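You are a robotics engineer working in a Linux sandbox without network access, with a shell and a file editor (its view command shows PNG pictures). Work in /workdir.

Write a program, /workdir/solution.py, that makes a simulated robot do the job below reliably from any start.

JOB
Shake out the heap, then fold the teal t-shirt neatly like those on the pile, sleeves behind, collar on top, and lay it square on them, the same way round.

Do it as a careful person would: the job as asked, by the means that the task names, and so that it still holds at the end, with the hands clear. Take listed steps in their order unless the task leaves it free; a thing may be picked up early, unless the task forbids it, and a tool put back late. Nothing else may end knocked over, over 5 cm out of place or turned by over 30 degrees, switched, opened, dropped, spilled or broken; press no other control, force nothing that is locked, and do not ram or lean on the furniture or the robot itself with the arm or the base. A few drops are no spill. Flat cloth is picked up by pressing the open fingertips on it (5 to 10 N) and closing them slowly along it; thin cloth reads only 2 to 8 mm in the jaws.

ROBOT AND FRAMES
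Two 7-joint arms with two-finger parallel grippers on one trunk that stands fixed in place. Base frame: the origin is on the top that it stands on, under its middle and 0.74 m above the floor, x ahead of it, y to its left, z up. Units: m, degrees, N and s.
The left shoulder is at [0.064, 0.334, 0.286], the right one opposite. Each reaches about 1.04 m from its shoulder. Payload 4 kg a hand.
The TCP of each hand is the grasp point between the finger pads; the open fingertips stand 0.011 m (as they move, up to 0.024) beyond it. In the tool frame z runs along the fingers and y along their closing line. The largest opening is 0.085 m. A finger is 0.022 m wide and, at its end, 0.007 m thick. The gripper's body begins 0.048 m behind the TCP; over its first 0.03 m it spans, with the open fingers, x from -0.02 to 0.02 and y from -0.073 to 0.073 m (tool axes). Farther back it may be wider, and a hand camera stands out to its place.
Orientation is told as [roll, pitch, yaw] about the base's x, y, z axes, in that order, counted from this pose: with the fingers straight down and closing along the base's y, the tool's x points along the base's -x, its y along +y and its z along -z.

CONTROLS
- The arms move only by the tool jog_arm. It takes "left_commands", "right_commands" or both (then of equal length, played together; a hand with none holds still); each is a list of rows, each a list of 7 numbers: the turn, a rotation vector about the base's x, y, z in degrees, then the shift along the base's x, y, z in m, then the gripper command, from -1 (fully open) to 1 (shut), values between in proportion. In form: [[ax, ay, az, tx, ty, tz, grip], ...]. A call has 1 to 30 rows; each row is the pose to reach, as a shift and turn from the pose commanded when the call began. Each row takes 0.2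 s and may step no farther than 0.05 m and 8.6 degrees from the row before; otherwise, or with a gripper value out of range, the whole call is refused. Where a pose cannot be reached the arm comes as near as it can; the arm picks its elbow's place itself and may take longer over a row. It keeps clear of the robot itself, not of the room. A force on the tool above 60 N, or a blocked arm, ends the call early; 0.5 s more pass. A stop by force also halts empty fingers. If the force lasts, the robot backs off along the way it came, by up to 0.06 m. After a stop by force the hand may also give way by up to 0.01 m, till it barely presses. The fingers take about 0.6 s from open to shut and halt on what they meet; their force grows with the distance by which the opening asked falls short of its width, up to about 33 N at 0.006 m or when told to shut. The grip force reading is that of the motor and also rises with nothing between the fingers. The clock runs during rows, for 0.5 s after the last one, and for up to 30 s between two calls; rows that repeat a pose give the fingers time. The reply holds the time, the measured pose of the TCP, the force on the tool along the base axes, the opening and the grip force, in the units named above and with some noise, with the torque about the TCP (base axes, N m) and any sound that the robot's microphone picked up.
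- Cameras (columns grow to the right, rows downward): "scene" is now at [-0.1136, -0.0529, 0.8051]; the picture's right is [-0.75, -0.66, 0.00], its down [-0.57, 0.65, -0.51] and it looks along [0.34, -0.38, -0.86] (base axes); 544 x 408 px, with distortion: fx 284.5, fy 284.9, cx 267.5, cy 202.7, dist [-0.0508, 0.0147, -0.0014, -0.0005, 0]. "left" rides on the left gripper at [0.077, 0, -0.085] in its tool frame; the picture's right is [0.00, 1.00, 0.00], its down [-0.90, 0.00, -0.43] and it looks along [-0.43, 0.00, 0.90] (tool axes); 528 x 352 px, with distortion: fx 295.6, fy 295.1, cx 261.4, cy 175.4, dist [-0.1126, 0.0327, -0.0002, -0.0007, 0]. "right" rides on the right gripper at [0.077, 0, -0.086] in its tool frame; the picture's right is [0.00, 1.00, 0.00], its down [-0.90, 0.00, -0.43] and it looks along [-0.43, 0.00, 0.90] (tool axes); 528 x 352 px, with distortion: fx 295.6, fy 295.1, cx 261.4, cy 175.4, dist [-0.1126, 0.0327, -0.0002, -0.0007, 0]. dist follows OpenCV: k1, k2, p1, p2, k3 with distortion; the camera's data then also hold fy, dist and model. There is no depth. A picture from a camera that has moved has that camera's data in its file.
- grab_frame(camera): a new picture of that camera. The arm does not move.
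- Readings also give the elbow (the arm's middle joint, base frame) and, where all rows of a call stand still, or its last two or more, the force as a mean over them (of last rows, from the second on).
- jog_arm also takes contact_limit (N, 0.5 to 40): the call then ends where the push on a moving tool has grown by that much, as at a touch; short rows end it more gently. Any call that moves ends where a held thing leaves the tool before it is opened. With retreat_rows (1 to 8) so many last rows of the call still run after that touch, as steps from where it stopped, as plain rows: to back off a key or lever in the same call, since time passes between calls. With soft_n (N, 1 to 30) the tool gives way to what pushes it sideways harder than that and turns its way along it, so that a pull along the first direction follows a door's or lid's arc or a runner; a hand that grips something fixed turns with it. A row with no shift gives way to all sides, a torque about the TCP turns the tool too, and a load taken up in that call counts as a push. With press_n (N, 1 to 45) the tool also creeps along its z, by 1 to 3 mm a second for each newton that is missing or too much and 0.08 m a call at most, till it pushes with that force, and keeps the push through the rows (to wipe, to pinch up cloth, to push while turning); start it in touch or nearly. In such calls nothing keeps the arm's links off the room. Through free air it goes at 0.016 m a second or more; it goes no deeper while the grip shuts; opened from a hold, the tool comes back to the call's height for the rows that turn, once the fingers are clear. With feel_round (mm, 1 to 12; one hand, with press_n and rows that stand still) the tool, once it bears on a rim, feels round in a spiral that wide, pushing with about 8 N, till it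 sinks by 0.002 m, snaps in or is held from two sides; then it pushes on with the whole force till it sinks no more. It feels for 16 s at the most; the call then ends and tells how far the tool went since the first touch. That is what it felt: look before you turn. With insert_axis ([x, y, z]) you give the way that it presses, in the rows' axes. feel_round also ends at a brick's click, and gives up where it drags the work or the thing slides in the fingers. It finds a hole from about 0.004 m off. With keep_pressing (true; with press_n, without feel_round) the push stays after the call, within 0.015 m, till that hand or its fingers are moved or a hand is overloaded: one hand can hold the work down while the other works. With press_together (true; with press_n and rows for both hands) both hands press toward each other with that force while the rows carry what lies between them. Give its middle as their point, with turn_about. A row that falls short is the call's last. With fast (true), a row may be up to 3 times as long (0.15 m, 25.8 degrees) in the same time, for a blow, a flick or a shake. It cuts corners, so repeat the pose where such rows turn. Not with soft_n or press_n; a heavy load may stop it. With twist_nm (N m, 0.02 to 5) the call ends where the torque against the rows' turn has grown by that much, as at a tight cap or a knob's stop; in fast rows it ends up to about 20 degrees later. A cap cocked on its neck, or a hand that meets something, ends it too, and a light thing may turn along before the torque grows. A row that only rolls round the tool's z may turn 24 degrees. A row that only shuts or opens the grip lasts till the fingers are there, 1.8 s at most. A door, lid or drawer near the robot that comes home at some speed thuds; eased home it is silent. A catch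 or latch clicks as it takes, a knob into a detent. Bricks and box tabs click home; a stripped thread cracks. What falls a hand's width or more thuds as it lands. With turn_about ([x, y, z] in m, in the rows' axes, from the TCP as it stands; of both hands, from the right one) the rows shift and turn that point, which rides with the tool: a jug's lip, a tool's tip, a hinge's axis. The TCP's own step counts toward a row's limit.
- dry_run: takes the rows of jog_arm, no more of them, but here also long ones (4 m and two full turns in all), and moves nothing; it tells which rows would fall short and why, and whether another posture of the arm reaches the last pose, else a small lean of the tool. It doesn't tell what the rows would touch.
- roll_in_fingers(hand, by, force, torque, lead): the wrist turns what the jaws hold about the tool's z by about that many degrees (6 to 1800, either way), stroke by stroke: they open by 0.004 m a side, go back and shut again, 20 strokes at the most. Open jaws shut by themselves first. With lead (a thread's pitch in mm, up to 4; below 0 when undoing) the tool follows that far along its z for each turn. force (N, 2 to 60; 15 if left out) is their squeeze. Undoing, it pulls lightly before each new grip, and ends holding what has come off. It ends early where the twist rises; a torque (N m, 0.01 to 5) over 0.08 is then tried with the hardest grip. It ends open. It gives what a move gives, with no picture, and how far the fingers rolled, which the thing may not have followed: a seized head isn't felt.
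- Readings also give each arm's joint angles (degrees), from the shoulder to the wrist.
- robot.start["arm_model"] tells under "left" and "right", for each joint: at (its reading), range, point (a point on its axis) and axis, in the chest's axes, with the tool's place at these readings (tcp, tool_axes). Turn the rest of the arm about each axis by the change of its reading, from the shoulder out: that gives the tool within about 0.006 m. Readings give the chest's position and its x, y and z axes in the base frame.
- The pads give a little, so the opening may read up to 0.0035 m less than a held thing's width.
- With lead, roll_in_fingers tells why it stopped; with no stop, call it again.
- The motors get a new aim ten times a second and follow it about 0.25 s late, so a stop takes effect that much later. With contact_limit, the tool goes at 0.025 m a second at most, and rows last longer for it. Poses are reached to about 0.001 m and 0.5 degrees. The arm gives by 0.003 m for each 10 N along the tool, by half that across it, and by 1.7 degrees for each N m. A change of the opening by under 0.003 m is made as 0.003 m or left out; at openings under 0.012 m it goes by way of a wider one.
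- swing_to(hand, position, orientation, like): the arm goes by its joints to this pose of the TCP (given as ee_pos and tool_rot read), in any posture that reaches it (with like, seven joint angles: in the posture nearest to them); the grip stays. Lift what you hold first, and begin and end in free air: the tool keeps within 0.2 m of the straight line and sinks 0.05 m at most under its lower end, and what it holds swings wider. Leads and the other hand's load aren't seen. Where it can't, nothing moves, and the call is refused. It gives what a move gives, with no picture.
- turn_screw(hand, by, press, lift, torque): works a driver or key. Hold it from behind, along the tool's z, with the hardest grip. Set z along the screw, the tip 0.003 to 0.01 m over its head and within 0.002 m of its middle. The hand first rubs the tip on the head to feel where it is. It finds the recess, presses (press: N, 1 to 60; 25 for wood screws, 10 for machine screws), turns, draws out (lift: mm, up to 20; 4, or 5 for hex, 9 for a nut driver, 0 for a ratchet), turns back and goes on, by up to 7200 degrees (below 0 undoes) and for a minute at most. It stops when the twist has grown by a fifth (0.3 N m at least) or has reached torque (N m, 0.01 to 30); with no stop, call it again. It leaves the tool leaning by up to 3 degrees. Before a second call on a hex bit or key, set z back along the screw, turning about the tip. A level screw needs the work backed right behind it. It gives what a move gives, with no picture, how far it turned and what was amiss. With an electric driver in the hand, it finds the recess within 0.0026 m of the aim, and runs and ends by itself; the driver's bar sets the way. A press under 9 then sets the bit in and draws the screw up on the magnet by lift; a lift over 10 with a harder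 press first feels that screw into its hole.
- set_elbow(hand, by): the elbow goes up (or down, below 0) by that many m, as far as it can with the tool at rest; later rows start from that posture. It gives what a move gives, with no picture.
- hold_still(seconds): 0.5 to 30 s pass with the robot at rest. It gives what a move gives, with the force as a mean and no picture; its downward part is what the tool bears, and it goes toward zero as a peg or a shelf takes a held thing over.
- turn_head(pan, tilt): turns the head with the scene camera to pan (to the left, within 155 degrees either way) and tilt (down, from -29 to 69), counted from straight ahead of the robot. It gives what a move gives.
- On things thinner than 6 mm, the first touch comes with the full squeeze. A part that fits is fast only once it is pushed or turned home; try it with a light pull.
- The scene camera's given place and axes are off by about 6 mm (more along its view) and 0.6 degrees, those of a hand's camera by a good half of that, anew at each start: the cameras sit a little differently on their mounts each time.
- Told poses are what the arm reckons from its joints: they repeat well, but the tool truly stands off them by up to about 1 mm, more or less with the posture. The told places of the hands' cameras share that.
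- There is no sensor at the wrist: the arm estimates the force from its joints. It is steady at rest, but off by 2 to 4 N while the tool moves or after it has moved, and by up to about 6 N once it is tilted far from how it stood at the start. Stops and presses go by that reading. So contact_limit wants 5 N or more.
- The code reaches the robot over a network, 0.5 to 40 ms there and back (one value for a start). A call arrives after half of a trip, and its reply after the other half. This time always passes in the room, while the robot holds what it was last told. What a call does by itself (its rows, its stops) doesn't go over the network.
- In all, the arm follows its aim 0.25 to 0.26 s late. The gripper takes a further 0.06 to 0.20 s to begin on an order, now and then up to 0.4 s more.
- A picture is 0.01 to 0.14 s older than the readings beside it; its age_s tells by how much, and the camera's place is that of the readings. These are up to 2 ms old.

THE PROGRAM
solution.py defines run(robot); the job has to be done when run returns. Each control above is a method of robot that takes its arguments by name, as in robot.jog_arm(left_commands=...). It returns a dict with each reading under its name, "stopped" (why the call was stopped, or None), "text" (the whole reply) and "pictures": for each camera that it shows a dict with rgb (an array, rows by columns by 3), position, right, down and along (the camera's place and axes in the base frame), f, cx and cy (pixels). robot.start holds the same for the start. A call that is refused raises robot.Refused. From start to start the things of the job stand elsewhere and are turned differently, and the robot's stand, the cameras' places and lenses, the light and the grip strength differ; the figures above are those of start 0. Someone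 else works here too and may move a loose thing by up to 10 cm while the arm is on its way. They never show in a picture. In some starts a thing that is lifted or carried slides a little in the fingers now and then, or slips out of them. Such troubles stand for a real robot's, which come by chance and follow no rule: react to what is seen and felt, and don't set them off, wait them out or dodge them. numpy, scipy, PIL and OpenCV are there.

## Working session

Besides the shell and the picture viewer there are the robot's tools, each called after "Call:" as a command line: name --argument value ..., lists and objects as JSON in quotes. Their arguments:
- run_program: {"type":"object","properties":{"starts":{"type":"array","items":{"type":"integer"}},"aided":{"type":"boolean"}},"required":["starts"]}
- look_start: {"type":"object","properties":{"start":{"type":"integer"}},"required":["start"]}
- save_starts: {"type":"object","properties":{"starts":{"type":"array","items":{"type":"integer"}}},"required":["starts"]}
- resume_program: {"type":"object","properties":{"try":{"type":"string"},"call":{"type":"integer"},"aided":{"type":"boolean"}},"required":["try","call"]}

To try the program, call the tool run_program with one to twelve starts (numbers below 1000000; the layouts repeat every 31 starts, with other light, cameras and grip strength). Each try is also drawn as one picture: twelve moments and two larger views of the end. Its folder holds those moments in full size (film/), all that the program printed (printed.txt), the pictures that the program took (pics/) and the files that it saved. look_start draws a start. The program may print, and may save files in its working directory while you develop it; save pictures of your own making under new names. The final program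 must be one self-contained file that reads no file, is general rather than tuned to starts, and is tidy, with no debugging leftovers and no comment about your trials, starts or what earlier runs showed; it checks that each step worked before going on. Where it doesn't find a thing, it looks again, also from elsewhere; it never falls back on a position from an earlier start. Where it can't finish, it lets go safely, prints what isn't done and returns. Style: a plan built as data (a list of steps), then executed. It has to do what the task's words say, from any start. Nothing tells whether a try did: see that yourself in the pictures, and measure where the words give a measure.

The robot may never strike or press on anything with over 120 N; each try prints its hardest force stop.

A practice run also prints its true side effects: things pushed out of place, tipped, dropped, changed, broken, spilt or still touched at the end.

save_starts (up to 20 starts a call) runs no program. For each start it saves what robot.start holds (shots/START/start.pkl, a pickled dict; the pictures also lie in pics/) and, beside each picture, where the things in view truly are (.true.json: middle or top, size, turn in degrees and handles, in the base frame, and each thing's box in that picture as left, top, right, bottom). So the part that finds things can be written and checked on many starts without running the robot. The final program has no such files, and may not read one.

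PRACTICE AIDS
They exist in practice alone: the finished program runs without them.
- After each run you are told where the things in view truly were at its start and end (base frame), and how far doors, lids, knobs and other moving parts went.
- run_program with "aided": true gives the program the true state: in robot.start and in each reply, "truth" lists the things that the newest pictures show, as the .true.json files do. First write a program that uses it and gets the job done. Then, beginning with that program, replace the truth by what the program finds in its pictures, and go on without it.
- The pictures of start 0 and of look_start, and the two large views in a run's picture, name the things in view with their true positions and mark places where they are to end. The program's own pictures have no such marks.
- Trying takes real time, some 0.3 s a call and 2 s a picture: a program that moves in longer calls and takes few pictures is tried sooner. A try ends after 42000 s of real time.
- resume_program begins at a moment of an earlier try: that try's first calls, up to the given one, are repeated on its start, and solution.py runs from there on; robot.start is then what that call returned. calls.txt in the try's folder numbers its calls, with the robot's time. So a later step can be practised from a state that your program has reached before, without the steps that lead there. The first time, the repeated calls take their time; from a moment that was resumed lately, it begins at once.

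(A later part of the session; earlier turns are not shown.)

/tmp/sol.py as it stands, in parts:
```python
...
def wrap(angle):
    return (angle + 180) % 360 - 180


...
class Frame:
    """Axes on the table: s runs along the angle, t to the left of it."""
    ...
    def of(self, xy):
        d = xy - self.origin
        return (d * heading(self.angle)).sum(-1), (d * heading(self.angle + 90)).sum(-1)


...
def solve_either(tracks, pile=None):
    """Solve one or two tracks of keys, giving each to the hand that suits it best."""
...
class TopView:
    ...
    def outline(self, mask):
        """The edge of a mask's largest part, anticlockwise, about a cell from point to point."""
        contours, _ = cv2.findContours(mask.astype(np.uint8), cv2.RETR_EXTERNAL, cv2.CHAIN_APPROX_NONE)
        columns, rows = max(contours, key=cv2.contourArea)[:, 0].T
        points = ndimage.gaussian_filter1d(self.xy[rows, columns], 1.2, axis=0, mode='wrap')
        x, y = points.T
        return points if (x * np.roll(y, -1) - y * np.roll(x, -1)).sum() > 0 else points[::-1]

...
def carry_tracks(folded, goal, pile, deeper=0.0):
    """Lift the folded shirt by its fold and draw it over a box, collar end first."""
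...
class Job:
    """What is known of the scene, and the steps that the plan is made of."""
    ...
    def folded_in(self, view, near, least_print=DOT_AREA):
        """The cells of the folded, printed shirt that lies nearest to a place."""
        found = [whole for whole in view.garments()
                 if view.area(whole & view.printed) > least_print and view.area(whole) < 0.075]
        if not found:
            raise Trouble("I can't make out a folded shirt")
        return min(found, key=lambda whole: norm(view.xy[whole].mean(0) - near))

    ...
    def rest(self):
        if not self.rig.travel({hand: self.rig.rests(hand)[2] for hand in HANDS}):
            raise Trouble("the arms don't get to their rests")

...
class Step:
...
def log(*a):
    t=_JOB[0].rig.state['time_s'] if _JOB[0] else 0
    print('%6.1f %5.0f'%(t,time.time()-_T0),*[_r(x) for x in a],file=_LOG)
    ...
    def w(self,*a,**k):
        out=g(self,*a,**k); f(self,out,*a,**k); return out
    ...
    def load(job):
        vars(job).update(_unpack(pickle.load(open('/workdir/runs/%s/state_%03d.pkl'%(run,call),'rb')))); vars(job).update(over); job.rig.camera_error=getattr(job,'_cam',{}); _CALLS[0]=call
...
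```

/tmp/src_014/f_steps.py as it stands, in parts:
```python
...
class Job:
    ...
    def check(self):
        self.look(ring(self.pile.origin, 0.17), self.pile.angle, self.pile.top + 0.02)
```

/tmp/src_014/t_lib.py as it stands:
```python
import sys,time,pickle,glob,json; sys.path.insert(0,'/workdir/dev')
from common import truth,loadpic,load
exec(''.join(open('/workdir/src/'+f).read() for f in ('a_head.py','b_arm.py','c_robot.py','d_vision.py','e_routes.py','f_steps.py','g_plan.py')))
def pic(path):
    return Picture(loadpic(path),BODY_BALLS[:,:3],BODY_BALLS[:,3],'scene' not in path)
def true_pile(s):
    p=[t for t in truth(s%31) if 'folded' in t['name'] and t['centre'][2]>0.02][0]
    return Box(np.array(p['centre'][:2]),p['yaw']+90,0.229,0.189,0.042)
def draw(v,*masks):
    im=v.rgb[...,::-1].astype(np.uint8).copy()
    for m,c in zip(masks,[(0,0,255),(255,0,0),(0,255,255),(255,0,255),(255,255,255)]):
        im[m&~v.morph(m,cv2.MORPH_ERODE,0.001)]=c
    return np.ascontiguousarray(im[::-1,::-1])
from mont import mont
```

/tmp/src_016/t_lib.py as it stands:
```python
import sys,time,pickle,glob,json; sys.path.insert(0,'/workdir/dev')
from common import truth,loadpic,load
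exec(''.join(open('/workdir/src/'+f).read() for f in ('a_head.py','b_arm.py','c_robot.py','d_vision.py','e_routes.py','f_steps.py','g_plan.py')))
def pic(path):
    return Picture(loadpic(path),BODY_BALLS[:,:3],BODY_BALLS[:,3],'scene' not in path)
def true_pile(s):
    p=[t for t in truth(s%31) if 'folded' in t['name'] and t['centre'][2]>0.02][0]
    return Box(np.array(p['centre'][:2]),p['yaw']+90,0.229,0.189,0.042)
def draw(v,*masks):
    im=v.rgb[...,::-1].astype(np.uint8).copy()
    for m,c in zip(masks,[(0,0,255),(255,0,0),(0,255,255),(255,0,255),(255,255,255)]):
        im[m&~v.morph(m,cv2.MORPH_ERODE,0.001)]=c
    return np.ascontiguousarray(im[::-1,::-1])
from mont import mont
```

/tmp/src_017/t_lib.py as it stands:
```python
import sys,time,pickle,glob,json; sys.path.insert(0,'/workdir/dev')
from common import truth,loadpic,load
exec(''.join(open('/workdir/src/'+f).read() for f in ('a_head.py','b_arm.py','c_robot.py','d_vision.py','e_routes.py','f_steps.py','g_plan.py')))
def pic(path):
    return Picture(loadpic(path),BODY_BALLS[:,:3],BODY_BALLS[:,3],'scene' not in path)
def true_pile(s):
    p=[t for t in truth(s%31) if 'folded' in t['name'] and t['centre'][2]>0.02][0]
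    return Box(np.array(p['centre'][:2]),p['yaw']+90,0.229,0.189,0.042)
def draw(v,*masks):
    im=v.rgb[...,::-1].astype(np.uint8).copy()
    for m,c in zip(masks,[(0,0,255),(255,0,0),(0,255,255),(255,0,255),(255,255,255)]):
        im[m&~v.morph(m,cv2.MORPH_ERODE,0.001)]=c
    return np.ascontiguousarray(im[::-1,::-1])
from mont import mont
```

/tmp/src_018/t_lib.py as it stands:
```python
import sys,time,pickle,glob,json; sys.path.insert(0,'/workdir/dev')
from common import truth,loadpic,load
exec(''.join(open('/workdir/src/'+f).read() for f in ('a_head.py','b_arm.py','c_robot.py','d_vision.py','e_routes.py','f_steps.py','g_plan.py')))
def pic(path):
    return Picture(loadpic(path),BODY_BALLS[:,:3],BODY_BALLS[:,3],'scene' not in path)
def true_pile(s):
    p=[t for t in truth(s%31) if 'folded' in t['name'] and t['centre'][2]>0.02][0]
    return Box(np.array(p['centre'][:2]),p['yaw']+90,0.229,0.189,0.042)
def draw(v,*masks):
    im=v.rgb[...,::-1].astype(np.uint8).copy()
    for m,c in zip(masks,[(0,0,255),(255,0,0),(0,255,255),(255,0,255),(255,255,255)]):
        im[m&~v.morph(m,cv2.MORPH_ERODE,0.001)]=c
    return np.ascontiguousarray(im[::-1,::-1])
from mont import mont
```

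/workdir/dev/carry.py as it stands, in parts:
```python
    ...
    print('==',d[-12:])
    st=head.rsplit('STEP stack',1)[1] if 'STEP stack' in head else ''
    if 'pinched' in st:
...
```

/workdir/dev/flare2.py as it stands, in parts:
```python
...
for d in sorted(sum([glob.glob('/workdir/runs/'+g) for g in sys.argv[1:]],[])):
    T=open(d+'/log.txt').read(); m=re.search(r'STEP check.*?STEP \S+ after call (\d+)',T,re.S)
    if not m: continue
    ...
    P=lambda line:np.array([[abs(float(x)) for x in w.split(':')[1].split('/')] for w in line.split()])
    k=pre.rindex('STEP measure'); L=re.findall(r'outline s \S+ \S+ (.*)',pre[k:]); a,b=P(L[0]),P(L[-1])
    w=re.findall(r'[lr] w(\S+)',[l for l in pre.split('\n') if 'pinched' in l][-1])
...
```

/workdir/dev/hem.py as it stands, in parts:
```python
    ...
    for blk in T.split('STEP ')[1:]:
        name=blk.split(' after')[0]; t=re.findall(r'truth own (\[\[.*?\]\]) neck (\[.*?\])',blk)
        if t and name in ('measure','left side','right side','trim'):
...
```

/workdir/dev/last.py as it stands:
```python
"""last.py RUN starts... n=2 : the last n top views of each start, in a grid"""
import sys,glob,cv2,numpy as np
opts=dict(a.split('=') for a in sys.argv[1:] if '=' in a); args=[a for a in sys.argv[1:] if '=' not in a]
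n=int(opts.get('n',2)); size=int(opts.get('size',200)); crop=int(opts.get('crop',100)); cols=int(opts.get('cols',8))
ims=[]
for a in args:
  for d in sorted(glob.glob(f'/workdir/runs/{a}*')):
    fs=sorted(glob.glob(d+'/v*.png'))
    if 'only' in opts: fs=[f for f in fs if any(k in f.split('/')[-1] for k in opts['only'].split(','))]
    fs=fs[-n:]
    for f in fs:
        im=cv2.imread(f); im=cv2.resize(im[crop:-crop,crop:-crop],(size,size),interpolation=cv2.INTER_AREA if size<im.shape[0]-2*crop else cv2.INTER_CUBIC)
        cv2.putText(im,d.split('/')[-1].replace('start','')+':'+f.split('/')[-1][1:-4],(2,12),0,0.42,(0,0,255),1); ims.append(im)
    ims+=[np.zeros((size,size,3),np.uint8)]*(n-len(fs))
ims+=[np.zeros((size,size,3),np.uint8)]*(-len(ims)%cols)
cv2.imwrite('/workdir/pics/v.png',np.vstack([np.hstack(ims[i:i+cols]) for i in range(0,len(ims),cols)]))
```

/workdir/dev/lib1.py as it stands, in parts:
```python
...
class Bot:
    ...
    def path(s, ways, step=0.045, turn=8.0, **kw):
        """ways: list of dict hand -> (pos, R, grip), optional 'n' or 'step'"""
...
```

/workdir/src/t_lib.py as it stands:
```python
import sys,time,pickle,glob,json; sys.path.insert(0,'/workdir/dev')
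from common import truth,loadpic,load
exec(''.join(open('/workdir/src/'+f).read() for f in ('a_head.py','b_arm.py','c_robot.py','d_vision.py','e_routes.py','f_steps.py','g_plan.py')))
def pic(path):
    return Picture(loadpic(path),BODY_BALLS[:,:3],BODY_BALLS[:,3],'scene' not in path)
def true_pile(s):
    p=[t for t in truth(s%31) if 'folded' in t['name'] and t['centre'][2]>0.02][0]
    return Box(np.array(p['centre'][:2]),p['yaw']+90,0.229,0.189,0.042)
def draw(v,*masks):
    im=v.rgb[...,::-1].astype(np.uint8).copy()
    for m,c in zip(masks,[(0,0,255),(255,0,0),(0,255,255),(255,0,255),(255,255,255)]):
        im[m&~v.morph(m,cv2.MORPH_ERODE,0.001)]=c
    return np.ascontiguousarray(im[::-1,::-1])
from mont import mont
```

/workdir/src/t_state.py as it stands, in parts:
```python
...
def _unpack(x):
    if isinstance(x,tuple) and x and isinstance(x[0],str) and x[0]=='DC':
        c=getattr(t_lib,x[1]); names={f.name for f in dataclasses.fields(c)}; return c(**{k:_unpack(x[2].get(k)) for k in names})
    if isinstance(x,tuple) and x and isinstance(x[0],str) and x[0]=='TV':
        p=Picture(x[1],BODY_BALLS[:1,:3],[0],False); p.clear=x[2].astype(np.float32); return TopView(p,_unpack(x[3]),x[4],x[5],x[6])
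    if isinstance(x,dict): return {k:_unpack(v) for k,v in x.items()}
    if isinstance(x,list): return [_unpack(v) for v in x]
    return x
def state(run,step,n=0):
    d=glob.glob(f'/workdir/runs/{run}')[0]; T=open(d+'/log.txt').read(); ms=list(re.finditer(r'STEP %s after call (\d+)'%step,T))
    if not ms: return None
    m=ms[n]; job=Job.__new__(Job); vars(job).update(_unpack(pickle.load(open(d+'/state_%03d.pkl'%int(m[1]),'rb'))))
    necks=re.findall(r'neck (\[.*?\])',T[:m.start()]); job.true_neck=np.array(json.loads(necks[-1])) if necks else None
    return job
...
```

View /workdir/pics/v.png

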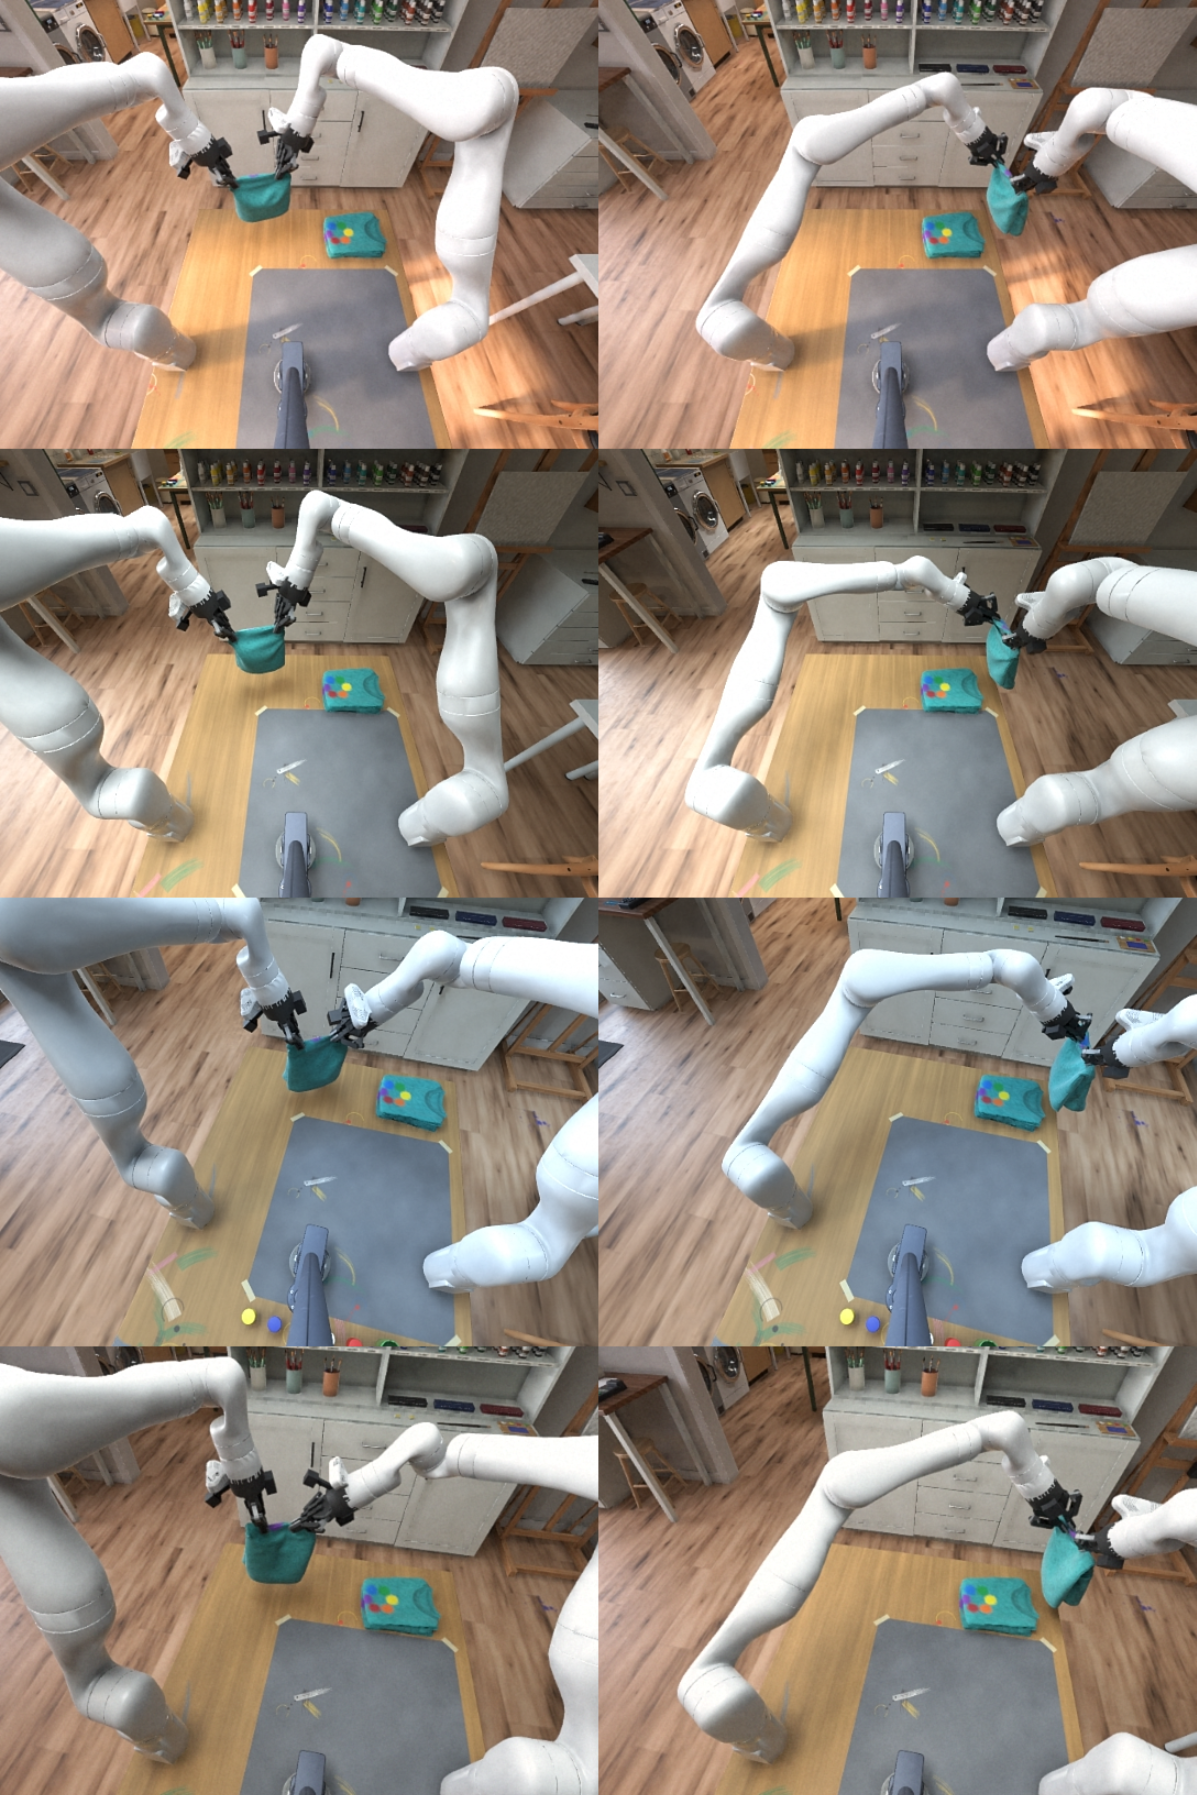

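```bash
cd /workdir/src; cat > ../dev/flare3.py <<'E'
"""true opening of the flaps in a carry against the wrists' leans"""
from t_state import *
import t_lib
rows=[]
for d in sorted(sum([glob.glob('/workdir/runs/'+g) for g in sys.argv[1:]],[])):
    T=open(d+'/log.txt').read(); r=os.path.basename(d); lay=int(r.split('start')[1])%31
    ms=list(re.finditer('STEP stack',T))
    for n,m in enumerate(ms[:2]):
        pat=r'truth own (\[\[.*?\]\]) neck (\[.*?\])'
        a=re.findall(pat,T[:m.start()]); rest=T[m.end():]; b=re.search(pat,rest)
        if not a or not b or 'TROUBLE' in rest[:b.start()]: continue
        try: j=state(r,'stack',n)
        except Exception: continue
        v=re.search(r'variant \d+ (0\.\d+)',T); t_lib.CARRY_OUT=float(v[1]) if v else 0.06
        t_lib.CARRY_SPLAY=0 if r<'025' and lay not in (10,20,13) else 20
        ro=solve_either(carry_tracks(j.folded,j.pile,j.pile),j.pile); L,R=ro.poses['left'],ro.poses['right']
        if j.folded.of(L[1,:2])[1]<0: L,R=R,L
        def rel(P,sg,i,ang): x,y=Frame(np.zeros(2),ang).of(P[i,4:]); return x,sg*y
        l0,r0=rel(L,1,1,j.folded.angle),rel(R,-1,1,j.folded.angle); l1,r1=rel(L,1,-7,j.pile.angle),rel(R,-1,-7,j.pile.angle)
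        def meas(x,f):
            P=np.array(json.loads(x[0]))[:,:2]; s,t=f.of(P); ns=f.of(np.array(json.loads(x[1]))[:2])[0]; return 1000*np.array([t[0]-t[1],t[2]-t[3],ns-s[2:].mean()])
        A,B=meas(a[-1],j.folded),meas(b.groups(),j.pile); sg=np.sign(B[0])
        row=[l1[0],r1[0],l1[1]-l0[1],r1[1]-r0[1],sg*(B[0]-A[0]),-sg*(B[1]-A[1]),A[2]-B[2]]; rows.append(row)
        print(r.replace('start',''),n,'L%2d'%lay,'turn %4.0f'%wrap(j.pile.angle-j.folded.angle),'back %4.0f %4.0f dsplay %3.0f %3.0f | hem %4.0f slv %4.0f drop %3.0f'%tuple(row),' slv0 %3.0f'%(sg*A[1]))
R=np.array(rows); print(np.corrcoef(np.c_[R[:,0]+R[:,1],np.abs(R[:,0]-R[:,1]),R[:,2]+R[:,3],R[:,4:]].T).round(2))
E
OMP_NUM_THREADS=1 PYTHONPATH=.:../dev:$PYTHONPATH python3 ../dev/flare3.py '024_*' '025_*' '027_*' '028_*' '032_*' '033_*'
```

```text
024_253 0 L 5 turn -110 back  -45   -4 dsplay -29  -4 | hem   82 slv   64 drop  47  slv0  40
024_256 0 L 8 turn -101 back  -50    1 dsplay -24   4 | hem   21 slv   30 drop  24  slv0 126
024_258 0 L10 turn -146 back  -49   -5 dsplay   5  -9 | hem   46 slv   24 drop  23  slv0  -9
024_261 0 L13 turn -110 back  -40   -4 dsplay -35  16 | hem   56 slv   46 drop  48  slv0  80
024_262 0 L14 turn  -11 back  -15  -15 dsplay  -1  11 | hem   40 slv   -8 drop  19  slv0  93
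024_267 0 L19 turn   58 back   -7  -49 dsplay -14 -14 | hem   68 slv   24 drop  35  slv0  86
024_268 0 L20 turn   74 back   -7  -36 dsplay -18  26 | hem    9 slv   11 drop  15  slv0  87
024_270 0 L22 turn  -70 back  -37    1 dsplay -12  -8 | hem   63 slv   11 drop  45  slv0  21
024_277 0 L29 turn   78 back  -15  -31 dsplay   5  -8 | hem   54 slv    9 drop  20  slv0 -104
025_280 0 L 1 turn    0 back  -15   -4 dsplay   7  14 | hem  -33 slv   -4 drop  10  slv0  54
025_281 0 L 2 turn    0 back  -15   -4 dsplay   7  14 | hem  -26 slv   15 drop  41  slv0 -60
025_283 0 L 4 turn    0 back  -15  -15 dsplay   7  14 | hem  -46 slv    9 drop  14  slv0  80
025_285 0 L 6 turn    0 back  -15  -15 dsplay  19   2 | hem    8 slv   -6 drop  32  slv0   8
025_286 0 L 7 turn -106 back  -45  -15 dsplay -10  -4 | hem   39 slv   11 drop  20  slv0  52
025_290 0 L11 turn    0 back  -15  -15 dsplay  12   9 | hem  -38 slv  -15 drop  19  slv0   9
025_295 0 L16 turn    0 back  -15  -15 dsplay   7   8 | hem    5 slv   -2 drop  11  slv0 -44
025_297 0 L18 turn    0 back  -15  -15 dsplay   7   8 | hem  -14 slv   -1 drop -10  slv0   4
025_300 0 L21 turn    0 back  -15  -15 dsplay   7  14 | hem  -30 slv    3 drop  23  slv0  19
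025_305 0 L26 turn    0 back  -15   -4 dsplay   1  20 | hem  -20 slv   -2 drop  -4  slv0  80
027_311 0 L 1 turn    0 back  -15   -4 dsplay   7  14 | hem   -4 slv   15 drop  13  slv0  63
027_312 0 L 2 turn    0 back  -15   -4 dsplay   7  14 | hem   -0 slv   -3 drop  26  slv0 -52
027_313 0 L 3 turn    0 back  -15   -4 dsplay   7  14 | hem   13 slv   17 drop  23  slv0  58
027_314 0 L 4 turn    0 back  -15  -15 dsplay   7  14 | hem   20 slv   23 drop  26  slv0 -14
027_316 0 L 6 turn    0 back  -15  -15 dsplay   7   8 | hem   40 slv   -1 drop  35  slv0   8
027_321 0 L11 turn    0 back  -15  -15 dsplay  12   9 | hem   37 slv    1 drop  22  slv0 -57
027_322 0 L12 turn -105 back  -45   -7 dsplay -10   4 | hem   17 slv   42 drop  38  slv0  74
027_326 0 L16 turn    0 back  -15  -15 dsplay   7   8 | hem   -5 slv   -9 drop  19  slv0 -13
027_328 0 L18 turn    0 back  -15  -15 dsplay   7   8 | hem   16 slv   77 drop  31  slv0 -44
027_331 0 L21 turn    0 back  -15  -15 dsplay   7  14 | hem  -19 slv   -3 drop  29  slv0 -16
027_336 0 L26 turn    0 back  -15   -4 dsplay   7  14 | hem   13 slv    0 drop  14  slv0 -34
028_341 0 L 0 turn   80 back  -15  -65 dsplay   8  -4 | hem   32 slv  -27 drop  24  slv0  20
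028_344 0 L 3 turn   -4 back  -15   -4 dsplay   7  14 | hem   -0 slv   32 drop  23  slv0  11
028_344 1 L 3 turn   -3 back  -15   -4 dsplay   7  14 | hem   -6 slv   -8 drop   7  slv0 -23
028_346 0 L 5 turn -115 back  -40   -4 dsplay -35  16 | hem   46 slv   46 drop  32  slv0  60
028_349 0 L 8 turn -107 back  -45   -4 dsplay  -9  -4 | hem   30 slv   57 drop  34  slv0  91
028_354 0 L13 turn -107 back  -40   -4 dsplay -35  16 | hem    4 slv   11 drop  16  slv0  47
028_356 0 L15 turn   73 back   -7  -63 dsplay   6 -16 | hem   31 slv   16 drop  -7  slv0  36
028_357 0 L16 turn   -6 back  -15  -15 dsplay   7   8 | hem  -52 slv    7 drop  -3  slv0 -141
028_357 1 L16 turn   -6 back  -15  -15 dsplay   7   8 | hem   -8 slv  -22 drop   7  slv0 -160
028_359 0 L18 turn   -2 back  -15  -15 dsplay   7   8 | hem  -18 slv  -22 drop  31  slv0 -73
028_360 0 L19 turn   53 back    1  -37 dsplay  -2  -4 | hem   36 slv  -11 drop  20  slv0 -15
028_360 1 L19 turn   41 back   -7  -37 dsplay   0  -4 | hem   20 slv   17 drop  -1  slv0 -105
028_369 0 L28 turn   82 back  -15  -65 dsplay  14  -4 | hem   80 slv  -14 drop -11  slv0   4
028_369 1 L28 turn    4 back  -15  -65 dsplay  14  -6 | hem  -26 slv   11 drop   7  slv0  18
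032_497 0 L 1 turn   -1 back  -15   -4 dsplay   7  14 | hem   21 slv   18 drop  40  slv0  37
032_501 0 L 5 turn -121 back  -40    1 dsplay -35  12 | hem   42 slv   30 drop  41  slv0  79
032_502 0 L 6 turn   -6 back  -15  -15 dsplay   7   8 | hem   -8 slv  -10 drop  23  slv0 -23
032_504 0 L 8 turn -114 back  -45   -4 dsplay  -9  -4 | hem   38 slv   33 drop  48  slv0  89
032_505 0 L 9 turn  -93 back  -50  -15 dsplay   8  -4 | hem   70 slv   48 drop  54  slv0   9
032_508 0 L12 turn -100 back  -45   -7 dsplay  -9   4 | hem   76 slv   44 drop  45  slv0  15
032_515 0 L19 turn   55 back  -15  -63 dsplay   3 -16 | hem   32 slv   24 drop  23  slv0 -16
032_516 0 L20 turn -100 back  -37   -7 dsplay   8 -12 | hem   14 slv   20 drop  37  slv0  44
032_517 0 L21 turn    2 back  -15  -15 dsplay   7  14 | hem   40 slv   10 drop  24  slv0  26
032_522 0 L26 turn   -2 back  -15   -4 dsplay   7  14 | hem  -47 slv  156 drop  23  slv0  33
032_524 0 L28 turn   76 back  -15  -50 dsplay  14  -4 | hem   10 slv   22 drop  27  slv0  30
033_534 0 L 7 turn -102 back  -45  -15 dsplay  -9  -4 | hem   34 slv   60 drop  41  slv0  72
033_534 1 L 7 turn   -0 back   -7  -37 dsplay  12   2 | hem   -2 slv   19 drop  10  slv0  12
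033_535 0 L 8 turn -108 back  -45   -4 dsplay  -9  -6 | hem  -20 slv   22 drop  23  slv0  65
033_535 1 L 8 turn    2 back   -7  -37 dsplay   6   2 | hem  -39 slv   12 drop  14  slv0  43
033_536 0 L 9 turn   59 back  -15  -50 dsplay   2  15 | hem   -2 slv  -23 drop  12  slv0 -53
033_536 1 L 9 turn   -2 back  -15  -49 dsplay  14   6 | hem  -22 slv    3 drop  31  slv0 -31
033_537 0 L10 turn -107 back  -50    7 dsplay  -4 -10 | hem   16 slv   20 drop  38  slv0  21
033_537 1 L10 turn   -2 back  -15  -37 dsplay  14  -4 | hem   -8 slv   -7 drop  11  slv0   2
033_539 0 L12 turn -105 back  -45   -7 dsplay  -9   4 | hem   22 slv   40 drop  28  slv0  85
033_539 1 L12 turn    0 back    1  -26 dsplay   4  -4 | hem  -11 slv   24 drop  14  slv0  45
033_540 0 L13 turn -124 back  -50    1 dsplay -33  12 | hem   54 slv   78 drop  19  slv0  56
033_540 1 L13 turn   -0 back    1  -34 dsplay  -8   2 | hem    8 slv   20 drop  10  slv0 -22
033_544 0 L17 turn -117 back  -40    6 dsplay -16  -3 | hem   14 slv    8 drop  34  slv0 -17
033_544 1 L17 turn    3 back   -7  -37 dsplay   6   2 | hem   18 slv    6 drop  20  slv0 -26
033_547 0 L20 turn  -98 back  -37   -4 dsplay -10  -0 | hem    4 slv   11 drop  23  slv0  56
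033_547 1 L20 turn   -2 back  -15  -37 dsplay  14  -4 | hem  -29 slv    8 drop   3  slv0  45
033_550 0 L23 turn -114 back  -45   -4 dsplay  -9  -6 | hem    4 slv   10 drop  24  slv0  34
033_550 1 L23 turn    0 back   -7  -31 dsplay   6  18 | hem   -0 slv  -11 drop   5  slv0  25
033_551 0 L24 turn -109 back  -45    6 dsplay  -9  -3 | hem   17 slv   15 drop  41  slv0  71
033_551 1 L24 turn   -0 back   -7  -37 dsplay  12  -4 | hem  -42 slv   26 drop   3  slv0  55
033_552 0 L25 turn -106 back  -45    6 dsplay -21  -3 | hem   18 slv   26 drop  31  slv0  -3
033_552 1 L25 turn    0 back   -7  -37 dsplay   6  -4 | hem  -45 slv    4 drop   8  slv0 -29
033_554 0 L27 turn -102 back  -45   -4 dsplay -21  10 | hem   30 slv   66 drop  51  slv0  94
033_554 1 L27 turn    0 back  -15  -45 dsplay   9   7 | hem  -44 slv   17 drop  15  slv0  28
[[ 1.   -0.72  0.45 -0.34 -0.06 -0.03]
 [-0.72  1.   -0.77  0.41  0.27  0.21]
 [ 0.45 -0.77  1.   -0.55 -0.37 -0.41]
 [-0.34  0.41 -0.55  1.    0.21  0.47]
 [-0.06  0.27 -0.37  0.21  1.    0.41]
 [-0.03  0.21 -0.41  0.47  0.41  1.  ]]
```

```bash
cd /workdir/src; cat > ../dev/flare4.py <<'E'
"""shoulder and fold widths before and after the first carry"""
from t_state import *
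from t_state import _unpack
G={}
for d in sorted(sum([glob.glob('/workdir/runs/'+g) for g in sys.argv[1:]],[])):
    T=open(d+'/log.txt').read(); r=os.path.basename(d); lay=int(r.split('start')[1])%31
    m=re.search(r'STEP check.*?STEP \S+ after call (\d+)',T,re.S)
    try:
        a=state(r,'stack'); b=Job.__new__(Job); vars(b).update(_unpack(pickle.load(open(d+'/state_%03d.pkl'%int(m[1]),'rb'))))
        def prof(J,f):
            v=J.view; s,t=f.of(v.outline(J.folded_in(v,f.origin))); s=s-s.min()
            return [1000*np.ptp(t[np.abs(s-x)<0.02]) for x in (0.03,0.08,0.13,0.18)]
        A,B=prof(a,a.folded),prof(b,b.pile)
    except Exception as e: continue
    kind='B' if a.on_pile else 'D' if lay==14 else 'F' if wrap(a.pile.angle-a.folded.angle)<0 else 'K'
    line=re.findall(r'outline s \S+ \S+ (.*)',T[:m.start()])[-1]; S=np.array([[abs(float(x)) for x in w.split(':')[1].split('/')] for w in line.split()]).sum(1)[[4,3,2,1]]
    if not r.startswith('032'): G.setdefault(kind,[]).append(np.r_[S,A,B])
    print(kind,r.replace('start',''),'L%2d'%lay,S,np.round(A),np.round(B))
for k,v in G.items(): print(k,len(v),np.nanmedian(v,0).round(),np.nanstd(v,0).round())
E
OMP_NUM_THREADS=1 PYTHONPATH=.:../dev:$PYTHONPATH python3 ../dev/flare4.py '024_*' '025_*' '027_*' '028_*' '029_*' '03*' 2>/dev/null | sort | grep -v "^B 0"
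```

```text
B 39 [ nan 178. 159. 161. 178. 181. 182. 178. 180. 188. 193. 196.] [nan  0. 11. 12. 12. 13. 12. 10. 10. 10. 11. 12.]
D 024_262 L14 [164. 162. 155. 169.] [169. 171. 171. 168.] [182. 188. 190. 188.]
D 029_386 L14 [162. 163. 156. 153.] [172. 172. 172. 173.] [173. 180. 186. 187.]
D 2 [163. 162. 156. 161. 171. 171. 172. 170. 178. 184. 188. 188.] [1. 0. 0. 8. 2. 0. 0. 2. 4. 4. 2. 0.]
F 024_253 L 5 [154. 152. 158. 161.] [168. 172. 173. 173.] [176. 199. 212. 214.]
F 024_256 L 8 [148. 148. 153. 152.] [159. 158. 164. 160.] [160. 168. 179. 186.]
F 024_258 L10 [149. 151. 155. 159.] [155. 154. 154. 162.] [162. 173. 185. 190.]
F 024_261 L13 [150. 152. 156. 166.] [170. 173. 175. 174.] [168. 186. 200. 204.]
F 024_270 L22 [148. 142. 147. 169.] [154. 154. 160. 171.] [164. 185. 202. 210.]
F 025_286 L 7 [154. 157. 158. 162.] [166. 171. 175. 176.] [172. 184. 196. 200.]
F 027_322 L12 [169. 164. 168. 172.] [181. 178. 181. 179.] [180. 191. 201. 206.]
F 028_346 L 5 [160. 158. 157. 160.] [168. 174. 178. 178.] [176. 188. 208. 208.]
F 028_349 L 8 [163. 162. 159. 175.] [179. 183. 185. 183.] [181. 201. 208. 206.]
F 028_354 L13 [156. 158. 158. 156.] [169. 169. 172. 170.] [172. 179. 188. 196.]
F 029_377 L 5 [154. 152. 148. 151.] [162. 164. 164. 166.] [160. 171. 186. 200.]
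F 029_381 L 9 [150. 146. 149. 154.] [164. 172. 180. 172.] [179. 183. 190. 193.]
F 030_423 L20 [152. 154. 145. 145.] [169. 172. 174. 173.] [178. 186. 197. 198.]
F 031_442 L 8 [166. 166. 159. 158.] [173. 178. 180. 178.] [179. 194. 206. 218.]
F 031_443 L 9 [150. 152. 152. 152.] [162. 165. 168. 163.] [167. 178. 182. 194.]
F 031_444 L10 [156. 158. 156. 160.] [163. 170. 174. 170.] [168. 176. 184. 186.]
F 031_454 L20 [158. 156. 155. 162.] [159. 169. 174. 171.] [163. 171. 181. 186.]
F 031_456 L22 [157. 152. 151. 152.] [164. 168. 170. 168.] [170. 170. 178. 180.]
F 032_501 L 5 [170. 161. 152. 137.] [183. 184. 183. 177.] [180. 192. 196. 196.]
F 032_504 L 8 [162. 158. 150. 138.] [176. 180. 182. 174.] [181. 196. 200. 202.]
F 032_505 L 9 [180. 168. 162. 150.] [184. 188. 189. 185.] [192. 211. 220. 220.]
F 032_508 L12 [178. 174. 166. 165.] [180. 176. 180. 165.] [195. 211. 227. 242.]
F 032_516 L20 [172. 170. 160. 147.] [180. 185. 180. 178.] [182. 184. 188. 187.]
F 033_534 L 7 [171. 169. 165. 165.] [179. 183. 183. 182.] [180. 198. 206. 210.]
F 033_535 L 8 [174. 174. 168. 160.] [182. 186. 186. 189.] [186. 193. 198. 204.]
F 033_537 L10 [156. 157. 148. 157.] [166. 175. 175. 165.] [166. 175. 187. 190.]
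F 033_539 L12 [150. 146. 141. 153.] [162. 165. 165. 162.] [166. 182. 195. 206.]
F 033_540 L13 [170. 171. 170. 166.] [173. 172. 175. 172.] [178. 194. 219. 230.]
F 033_544 L17 [161. 161. 160. 156.] [174. 176. 179. 172.] [164. 180. 195. 204.]
F 033_547 L20 [162. 160. 158. 156.] [168. 170. 171. 172.] [170. 177. 189. 192.]
F 033_550 L23 [154. 156. 150. 155.] [161. 163. 165. 164.] [161. 169. 178. 182.]
F 033_551 L24 [166. 163. 165. 165.] [170. 179. 179. 175.] [174. 186. 196. 206.]
F 033_552 L25 [160. 161. 159. 156.] [170. 172. 176. 176.] [173. 186. 201. 204.]
F 033_554 L27 [164. 163. 161. 160.] [174. 176. 175. 171.] [180. 194. 214. 214.]
F 29 [156. 157. 157. 159. 168. 172. 175. 172. 172. 184. 196. 204.] [ 7.  7.  7.  7.  7.  8.  7.  7.  7.  9. 11. 11.]
K 024_267 L19 [158. 156. 155. 158.] [165. 165. 169. 173.] [170. 184. 198. 206.]
K 024_268 L20 [169. 166. 162. 162.] [173. 173. 170. 166.] [173. 172. 178. 184.]
K 024_277 L29 [152. 151. 149. 153.] [158. 157. 154. 150.] [164. 176. 188. 194.]
K 028_341 L 0 [146. 142. 137. 136.] [155. 161. 163. 153.] [165. 181. 197. 195.]
K 028_356 L15 [154. 147. 145. 143.] [157. 161. 166. 162.] [160. 175. 180. 182.]
K 028_360 L19 [154. 148. 150. 148.] [159. 165. 170. 169.] [170. 175. 182. 180.]
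K 028_369 L28 [148. 146. 149. 147.] [163. 164. 166. 148.] [175. 187. 192. 198.]
K 029_372 L 0 [150. 146. 140. 142.] [159. 161. 165. 151.] [166. 172. 174. 181.]
K 029_387 L15 [150. 146. 146. 145.] [159. 161. 164. 157.] [168. 180. 184. 190.]
K 029_391 L19 [153. 148. 146. 146.] [163. 169. 172. 173.] [182. 193. 197. 198.]
K 029_400 L28 [150. 146. 138. 138.] [155. 163. 166. 149.] [166. 168. 170. 170.]
K 029_401 L29 [153. 143. 140. 138.] [161. 164. 167. 146.] [174. 181. 188. 188.]
K 029_402 L30 [154. 146. 142. 142.] [161. 167. 172. 153.] [166. 168. 176. 180.]
K 030_431 L28 [160. 158. 157. 156.] [160. 161. 163. 162.] [172. 177. 196. 206.]
K 032_515 L19 [176. 169. 152. 135.] [192. 183. 179. 156.] [200. 206. 204. 210.]
K 032_524 L28 [179. 171. 160. 151.] [186. 185. 188. 186.] [183. 190. 192. 188.]
K 033_536 L 9 [178. 176. 176. 170.] [184. 187. 186. 182.] [180. 186. 197. 197.]
K 15 [153. 147. 146. 146. 160. 164. 166. 157. 170. 177. 188. 190.] [ 8.  9. 10.  9.  7.  7.  7. 11.  6.  7.  9. 10.]
```

```bash
cd /workdir; for s in 222 224 225 226 229 242 244 232 231; do echo $s $(grep variant runs/023_start$s/log.txt | cut -c14-); grep "outline s" runs/023_start$s/log.txt | tail -1 | cut -c14-; sed -n '/STEP size/,$p' runs/023_start$s/log.txt | grep "pinched\|RESULT\|box" | head -3 | cut -c14-150; done; cd dev; python3 last.py 023_start229 023_start244 023_start224 023_start222 n=3 only=size,check size=250 crop=105 cols=6; grep -n "fold_end\|fold_inset\|fold_gap" ../old/ctx11/*.py | head
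```

```text
222 variant 5 {}
   outline s 0.0 0.442 0.03:-76/76 0.06:-90/95 0.12:-86/90 0.18:-87/76 0.24:-89/85 0.30:-87/87 0.36:-84/92 0.40:-84/92
   box [0.478, 0.104] 34.732 0.21 0.192 sticks 0.0
   pinched l w0.0085 g20 z0.034 F[0.3, 0.1, 6.0] r w0.0067 g29 z0.036 F[-2.6, 0.0, 6.5]
   RESULT (np.float64(0.02388222789729033), (np.float64(-0.03338378542965755), np.float64(0.006241925554325627)), np.float64(1.0), np.flo
224 variant 7 {'sleeve_crease': -0.022, 'hem_crease': -0.013}
   outline s -0.0 0.451 0.03:-83/73 0.06:-79/74 0.12:-78/79 0.18:-79/81 0.24:-81/81 0.30:-83/85 0.36:-85/83 0.40:-83/81
   box [0.222, 0.022] -147.427 0.235 0.174 sticks 0.001
   pinched l w0.0085 g9 z0.032 F[0.7, -0.2, 7.1] r w0.0088 g11 z0.032 F[-0.1, -2.2, 7.4]
   RESULT (np.float64(0.014586582105270487), (np.float64(-0.006241925554325668), np.float64(0.026616214570342425)), np.float64(9.0), np.f
225 variant 8 {'sleeve_crease': -0.03, 'hem_crease': -0.005}
   outline s 0.0 0.442 0.03:-62/61 0.06:-66/62 0.12:-69/75 0.18:-73/69 0.24:-74/70 0.30:-75/73 0.36:-75/77 0.40:-77/79
226 variant 9 {'sleeve_crease': -0.03, 'hem_crease': -0.015}
   outline s 0.0 0.451 0.03:-75/69 0.06:-74/74 0.12:-70/74 0.18:-72/73 0.24:-79/73 0.30:-79/79 0.36:-79/83 0.40:-78/86
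   box [0.421, 0.258] 55.055 0.227 0.163 sticks 0.0
   pinched l w0.0068 g14 z0.033 F[1.6, 0.7, 6.5] r w0.0077 g10 z0.029 F[0.4, 0.3, 7.2]
   RESULT (np.float64(0.01642384775338232), (np.float64(0.004814315287614309), np.float64(0.03153806130987556)), np.float64(0.0), np.floa
229 variant 12 {'sleeve_crease': -0.022, 'hem_crease': -0.013, 'fold_t': 0.05, 'fold_inset': 0.022, 'fold_gap': 0.075, 'fold_end': 0.016}
   outline s -0.0 0.441 0.03:-76/72 0.06:-77/75 0.12:-73/75 0.18:-74/73 0.24:-76/76 0.30:-74/78 0.36:-79/77 0.40:-81/77
   box [0.48, 0.13] 28.609 0.205 0.16 sticks 0.0
   pinched l w0.0080 g18 z0.032 F[-0.2, 0.4, 7.0] r w0.0092 g23 z0.033 F[0.9, -1.0, 5.8]
   RESULT (np.float64(0.011080508484761956), (np.float64(-0.017758074445674343), np.float64(0.0026162145703424186)), np.float64(-3.0), np
242 variant 25 {'sleeve_crease': -0.03, 'hem_crease': -0.005, 'fold_lean': -15}
   outline s 0.0 0.445 0.03:-63/59 0.06:-66/62 0.12:-67/71 0.18:-67/65 0.24:-68/68 0.30:-73/73 0.36:-79/79 0.40:-80/84
   box [0.221, 0.048] -151.554 0.228 0.168 sticks 0.0
   pinched l w0.0075 g19 z0.034 F[-1.3, -0.2, 5.0] r w0.0084 g25 z0.030 F[-2.6, -0.2, 7.9]
   RESULT (np.float64(0.011745014436755588), (np.float64(-0.011999999999999978), np.float64(0.00400000000000001)), np.float64(3.0), np.fl
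244 variant 27 {'fold_t': 0.05, 'fold_inset': 0.022, 'fold_gap': 0.075, 'fold_end': 0.016}
   outline s 0.0 0.444 0.03:-89/85 0.06:-89/89 0.12:-88/90 0.18:-90/88 0.24:-89/87 0.30:-89/85 0.36:-86/90 0.40:-87/96
   box [0.471, 0.114] 31.579 0.217 0.185 sticks 0.0
   pinched l w0.0084 g25 z0.035 F[-1.4, 0.3, 8.0] r w0.0076 g26 z0.034 F[1.7, -0.9, 5.5]
   RESULT (np.float64(0.03202209166136706), (np.float64(-0.011581886146929394), np.float64(0.02002191241852692)), np.float64(1.0), np.flo
232 variant 15 {'sleeve_crease': -0.022, 'hem_crease': -0.013}
   outline s 0.0 0.461 0.03:-73/75 0.06:-74/74 0.12:-76/75 0.18:-75/75 0.24:-75/75 0.30:-76/75 0.36:-77/77 0.40:-76/76
   box [0.259, -0.063] 177.145 0.22 0.16 sticks 0.0
   pinched l w0.0063 g24 z0.036 F[0.0, -0.5, 5.5] r w0.0084 g15 z0.033 F[1.0, -1.0, 7.7]
   RESULT (np.float64(0.017271407021649365), (np.float64(-0.007625751012410089), np.float64(0.041009581858388676)), np.float64(13.0), np.
231 variant 14 {'sleeve_crease': -0.03, 'hem_crease': -0.005}
   outline s -0.0 0.452 0.03:-69/59 0.06:-71/61 0.12:-69/70 0.18:-68/72 0.24:-71/75 0.30:-76/76 0.36:-87/81 0.40:-94/83
../old/ctx11/e_routes.py:24:    by_open_end, fold_t, fold_apart, fold_inset, fold_gap, fold_over = False, 0.06, 0.006, 0.02, 0.055, 0.015
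../old/ctx11/e_routes.py:25:    fold_end, fold_z, fold_step, fold_lean, fold_stiff, square_in = 0.008, 0.042, 0.03, 15, 0.01, 0.0
../old/ctx11/e_routes.py:219:    grip, top = Tune.fold_inset + deeper - length / 2, length + pile.top + 0.055
../old/ctx11/e_routes.py:224:    end = Tune.fold_inset + deeper + Tune.fold_end - pile.length / 2
../old/ctx11/e_routes.py:230:        keys = pinch_keys(pile, folded.at(grip, side * Tune.fold_t), folded.angle + 90, Tune.fold_gap, thickness=0.012)
../old/ctx11/v11.py:4:_DEEP=dict(fold_t=0.05,fold_inset=0.022,fold_gap=0.075,fold_end=0.016)
```

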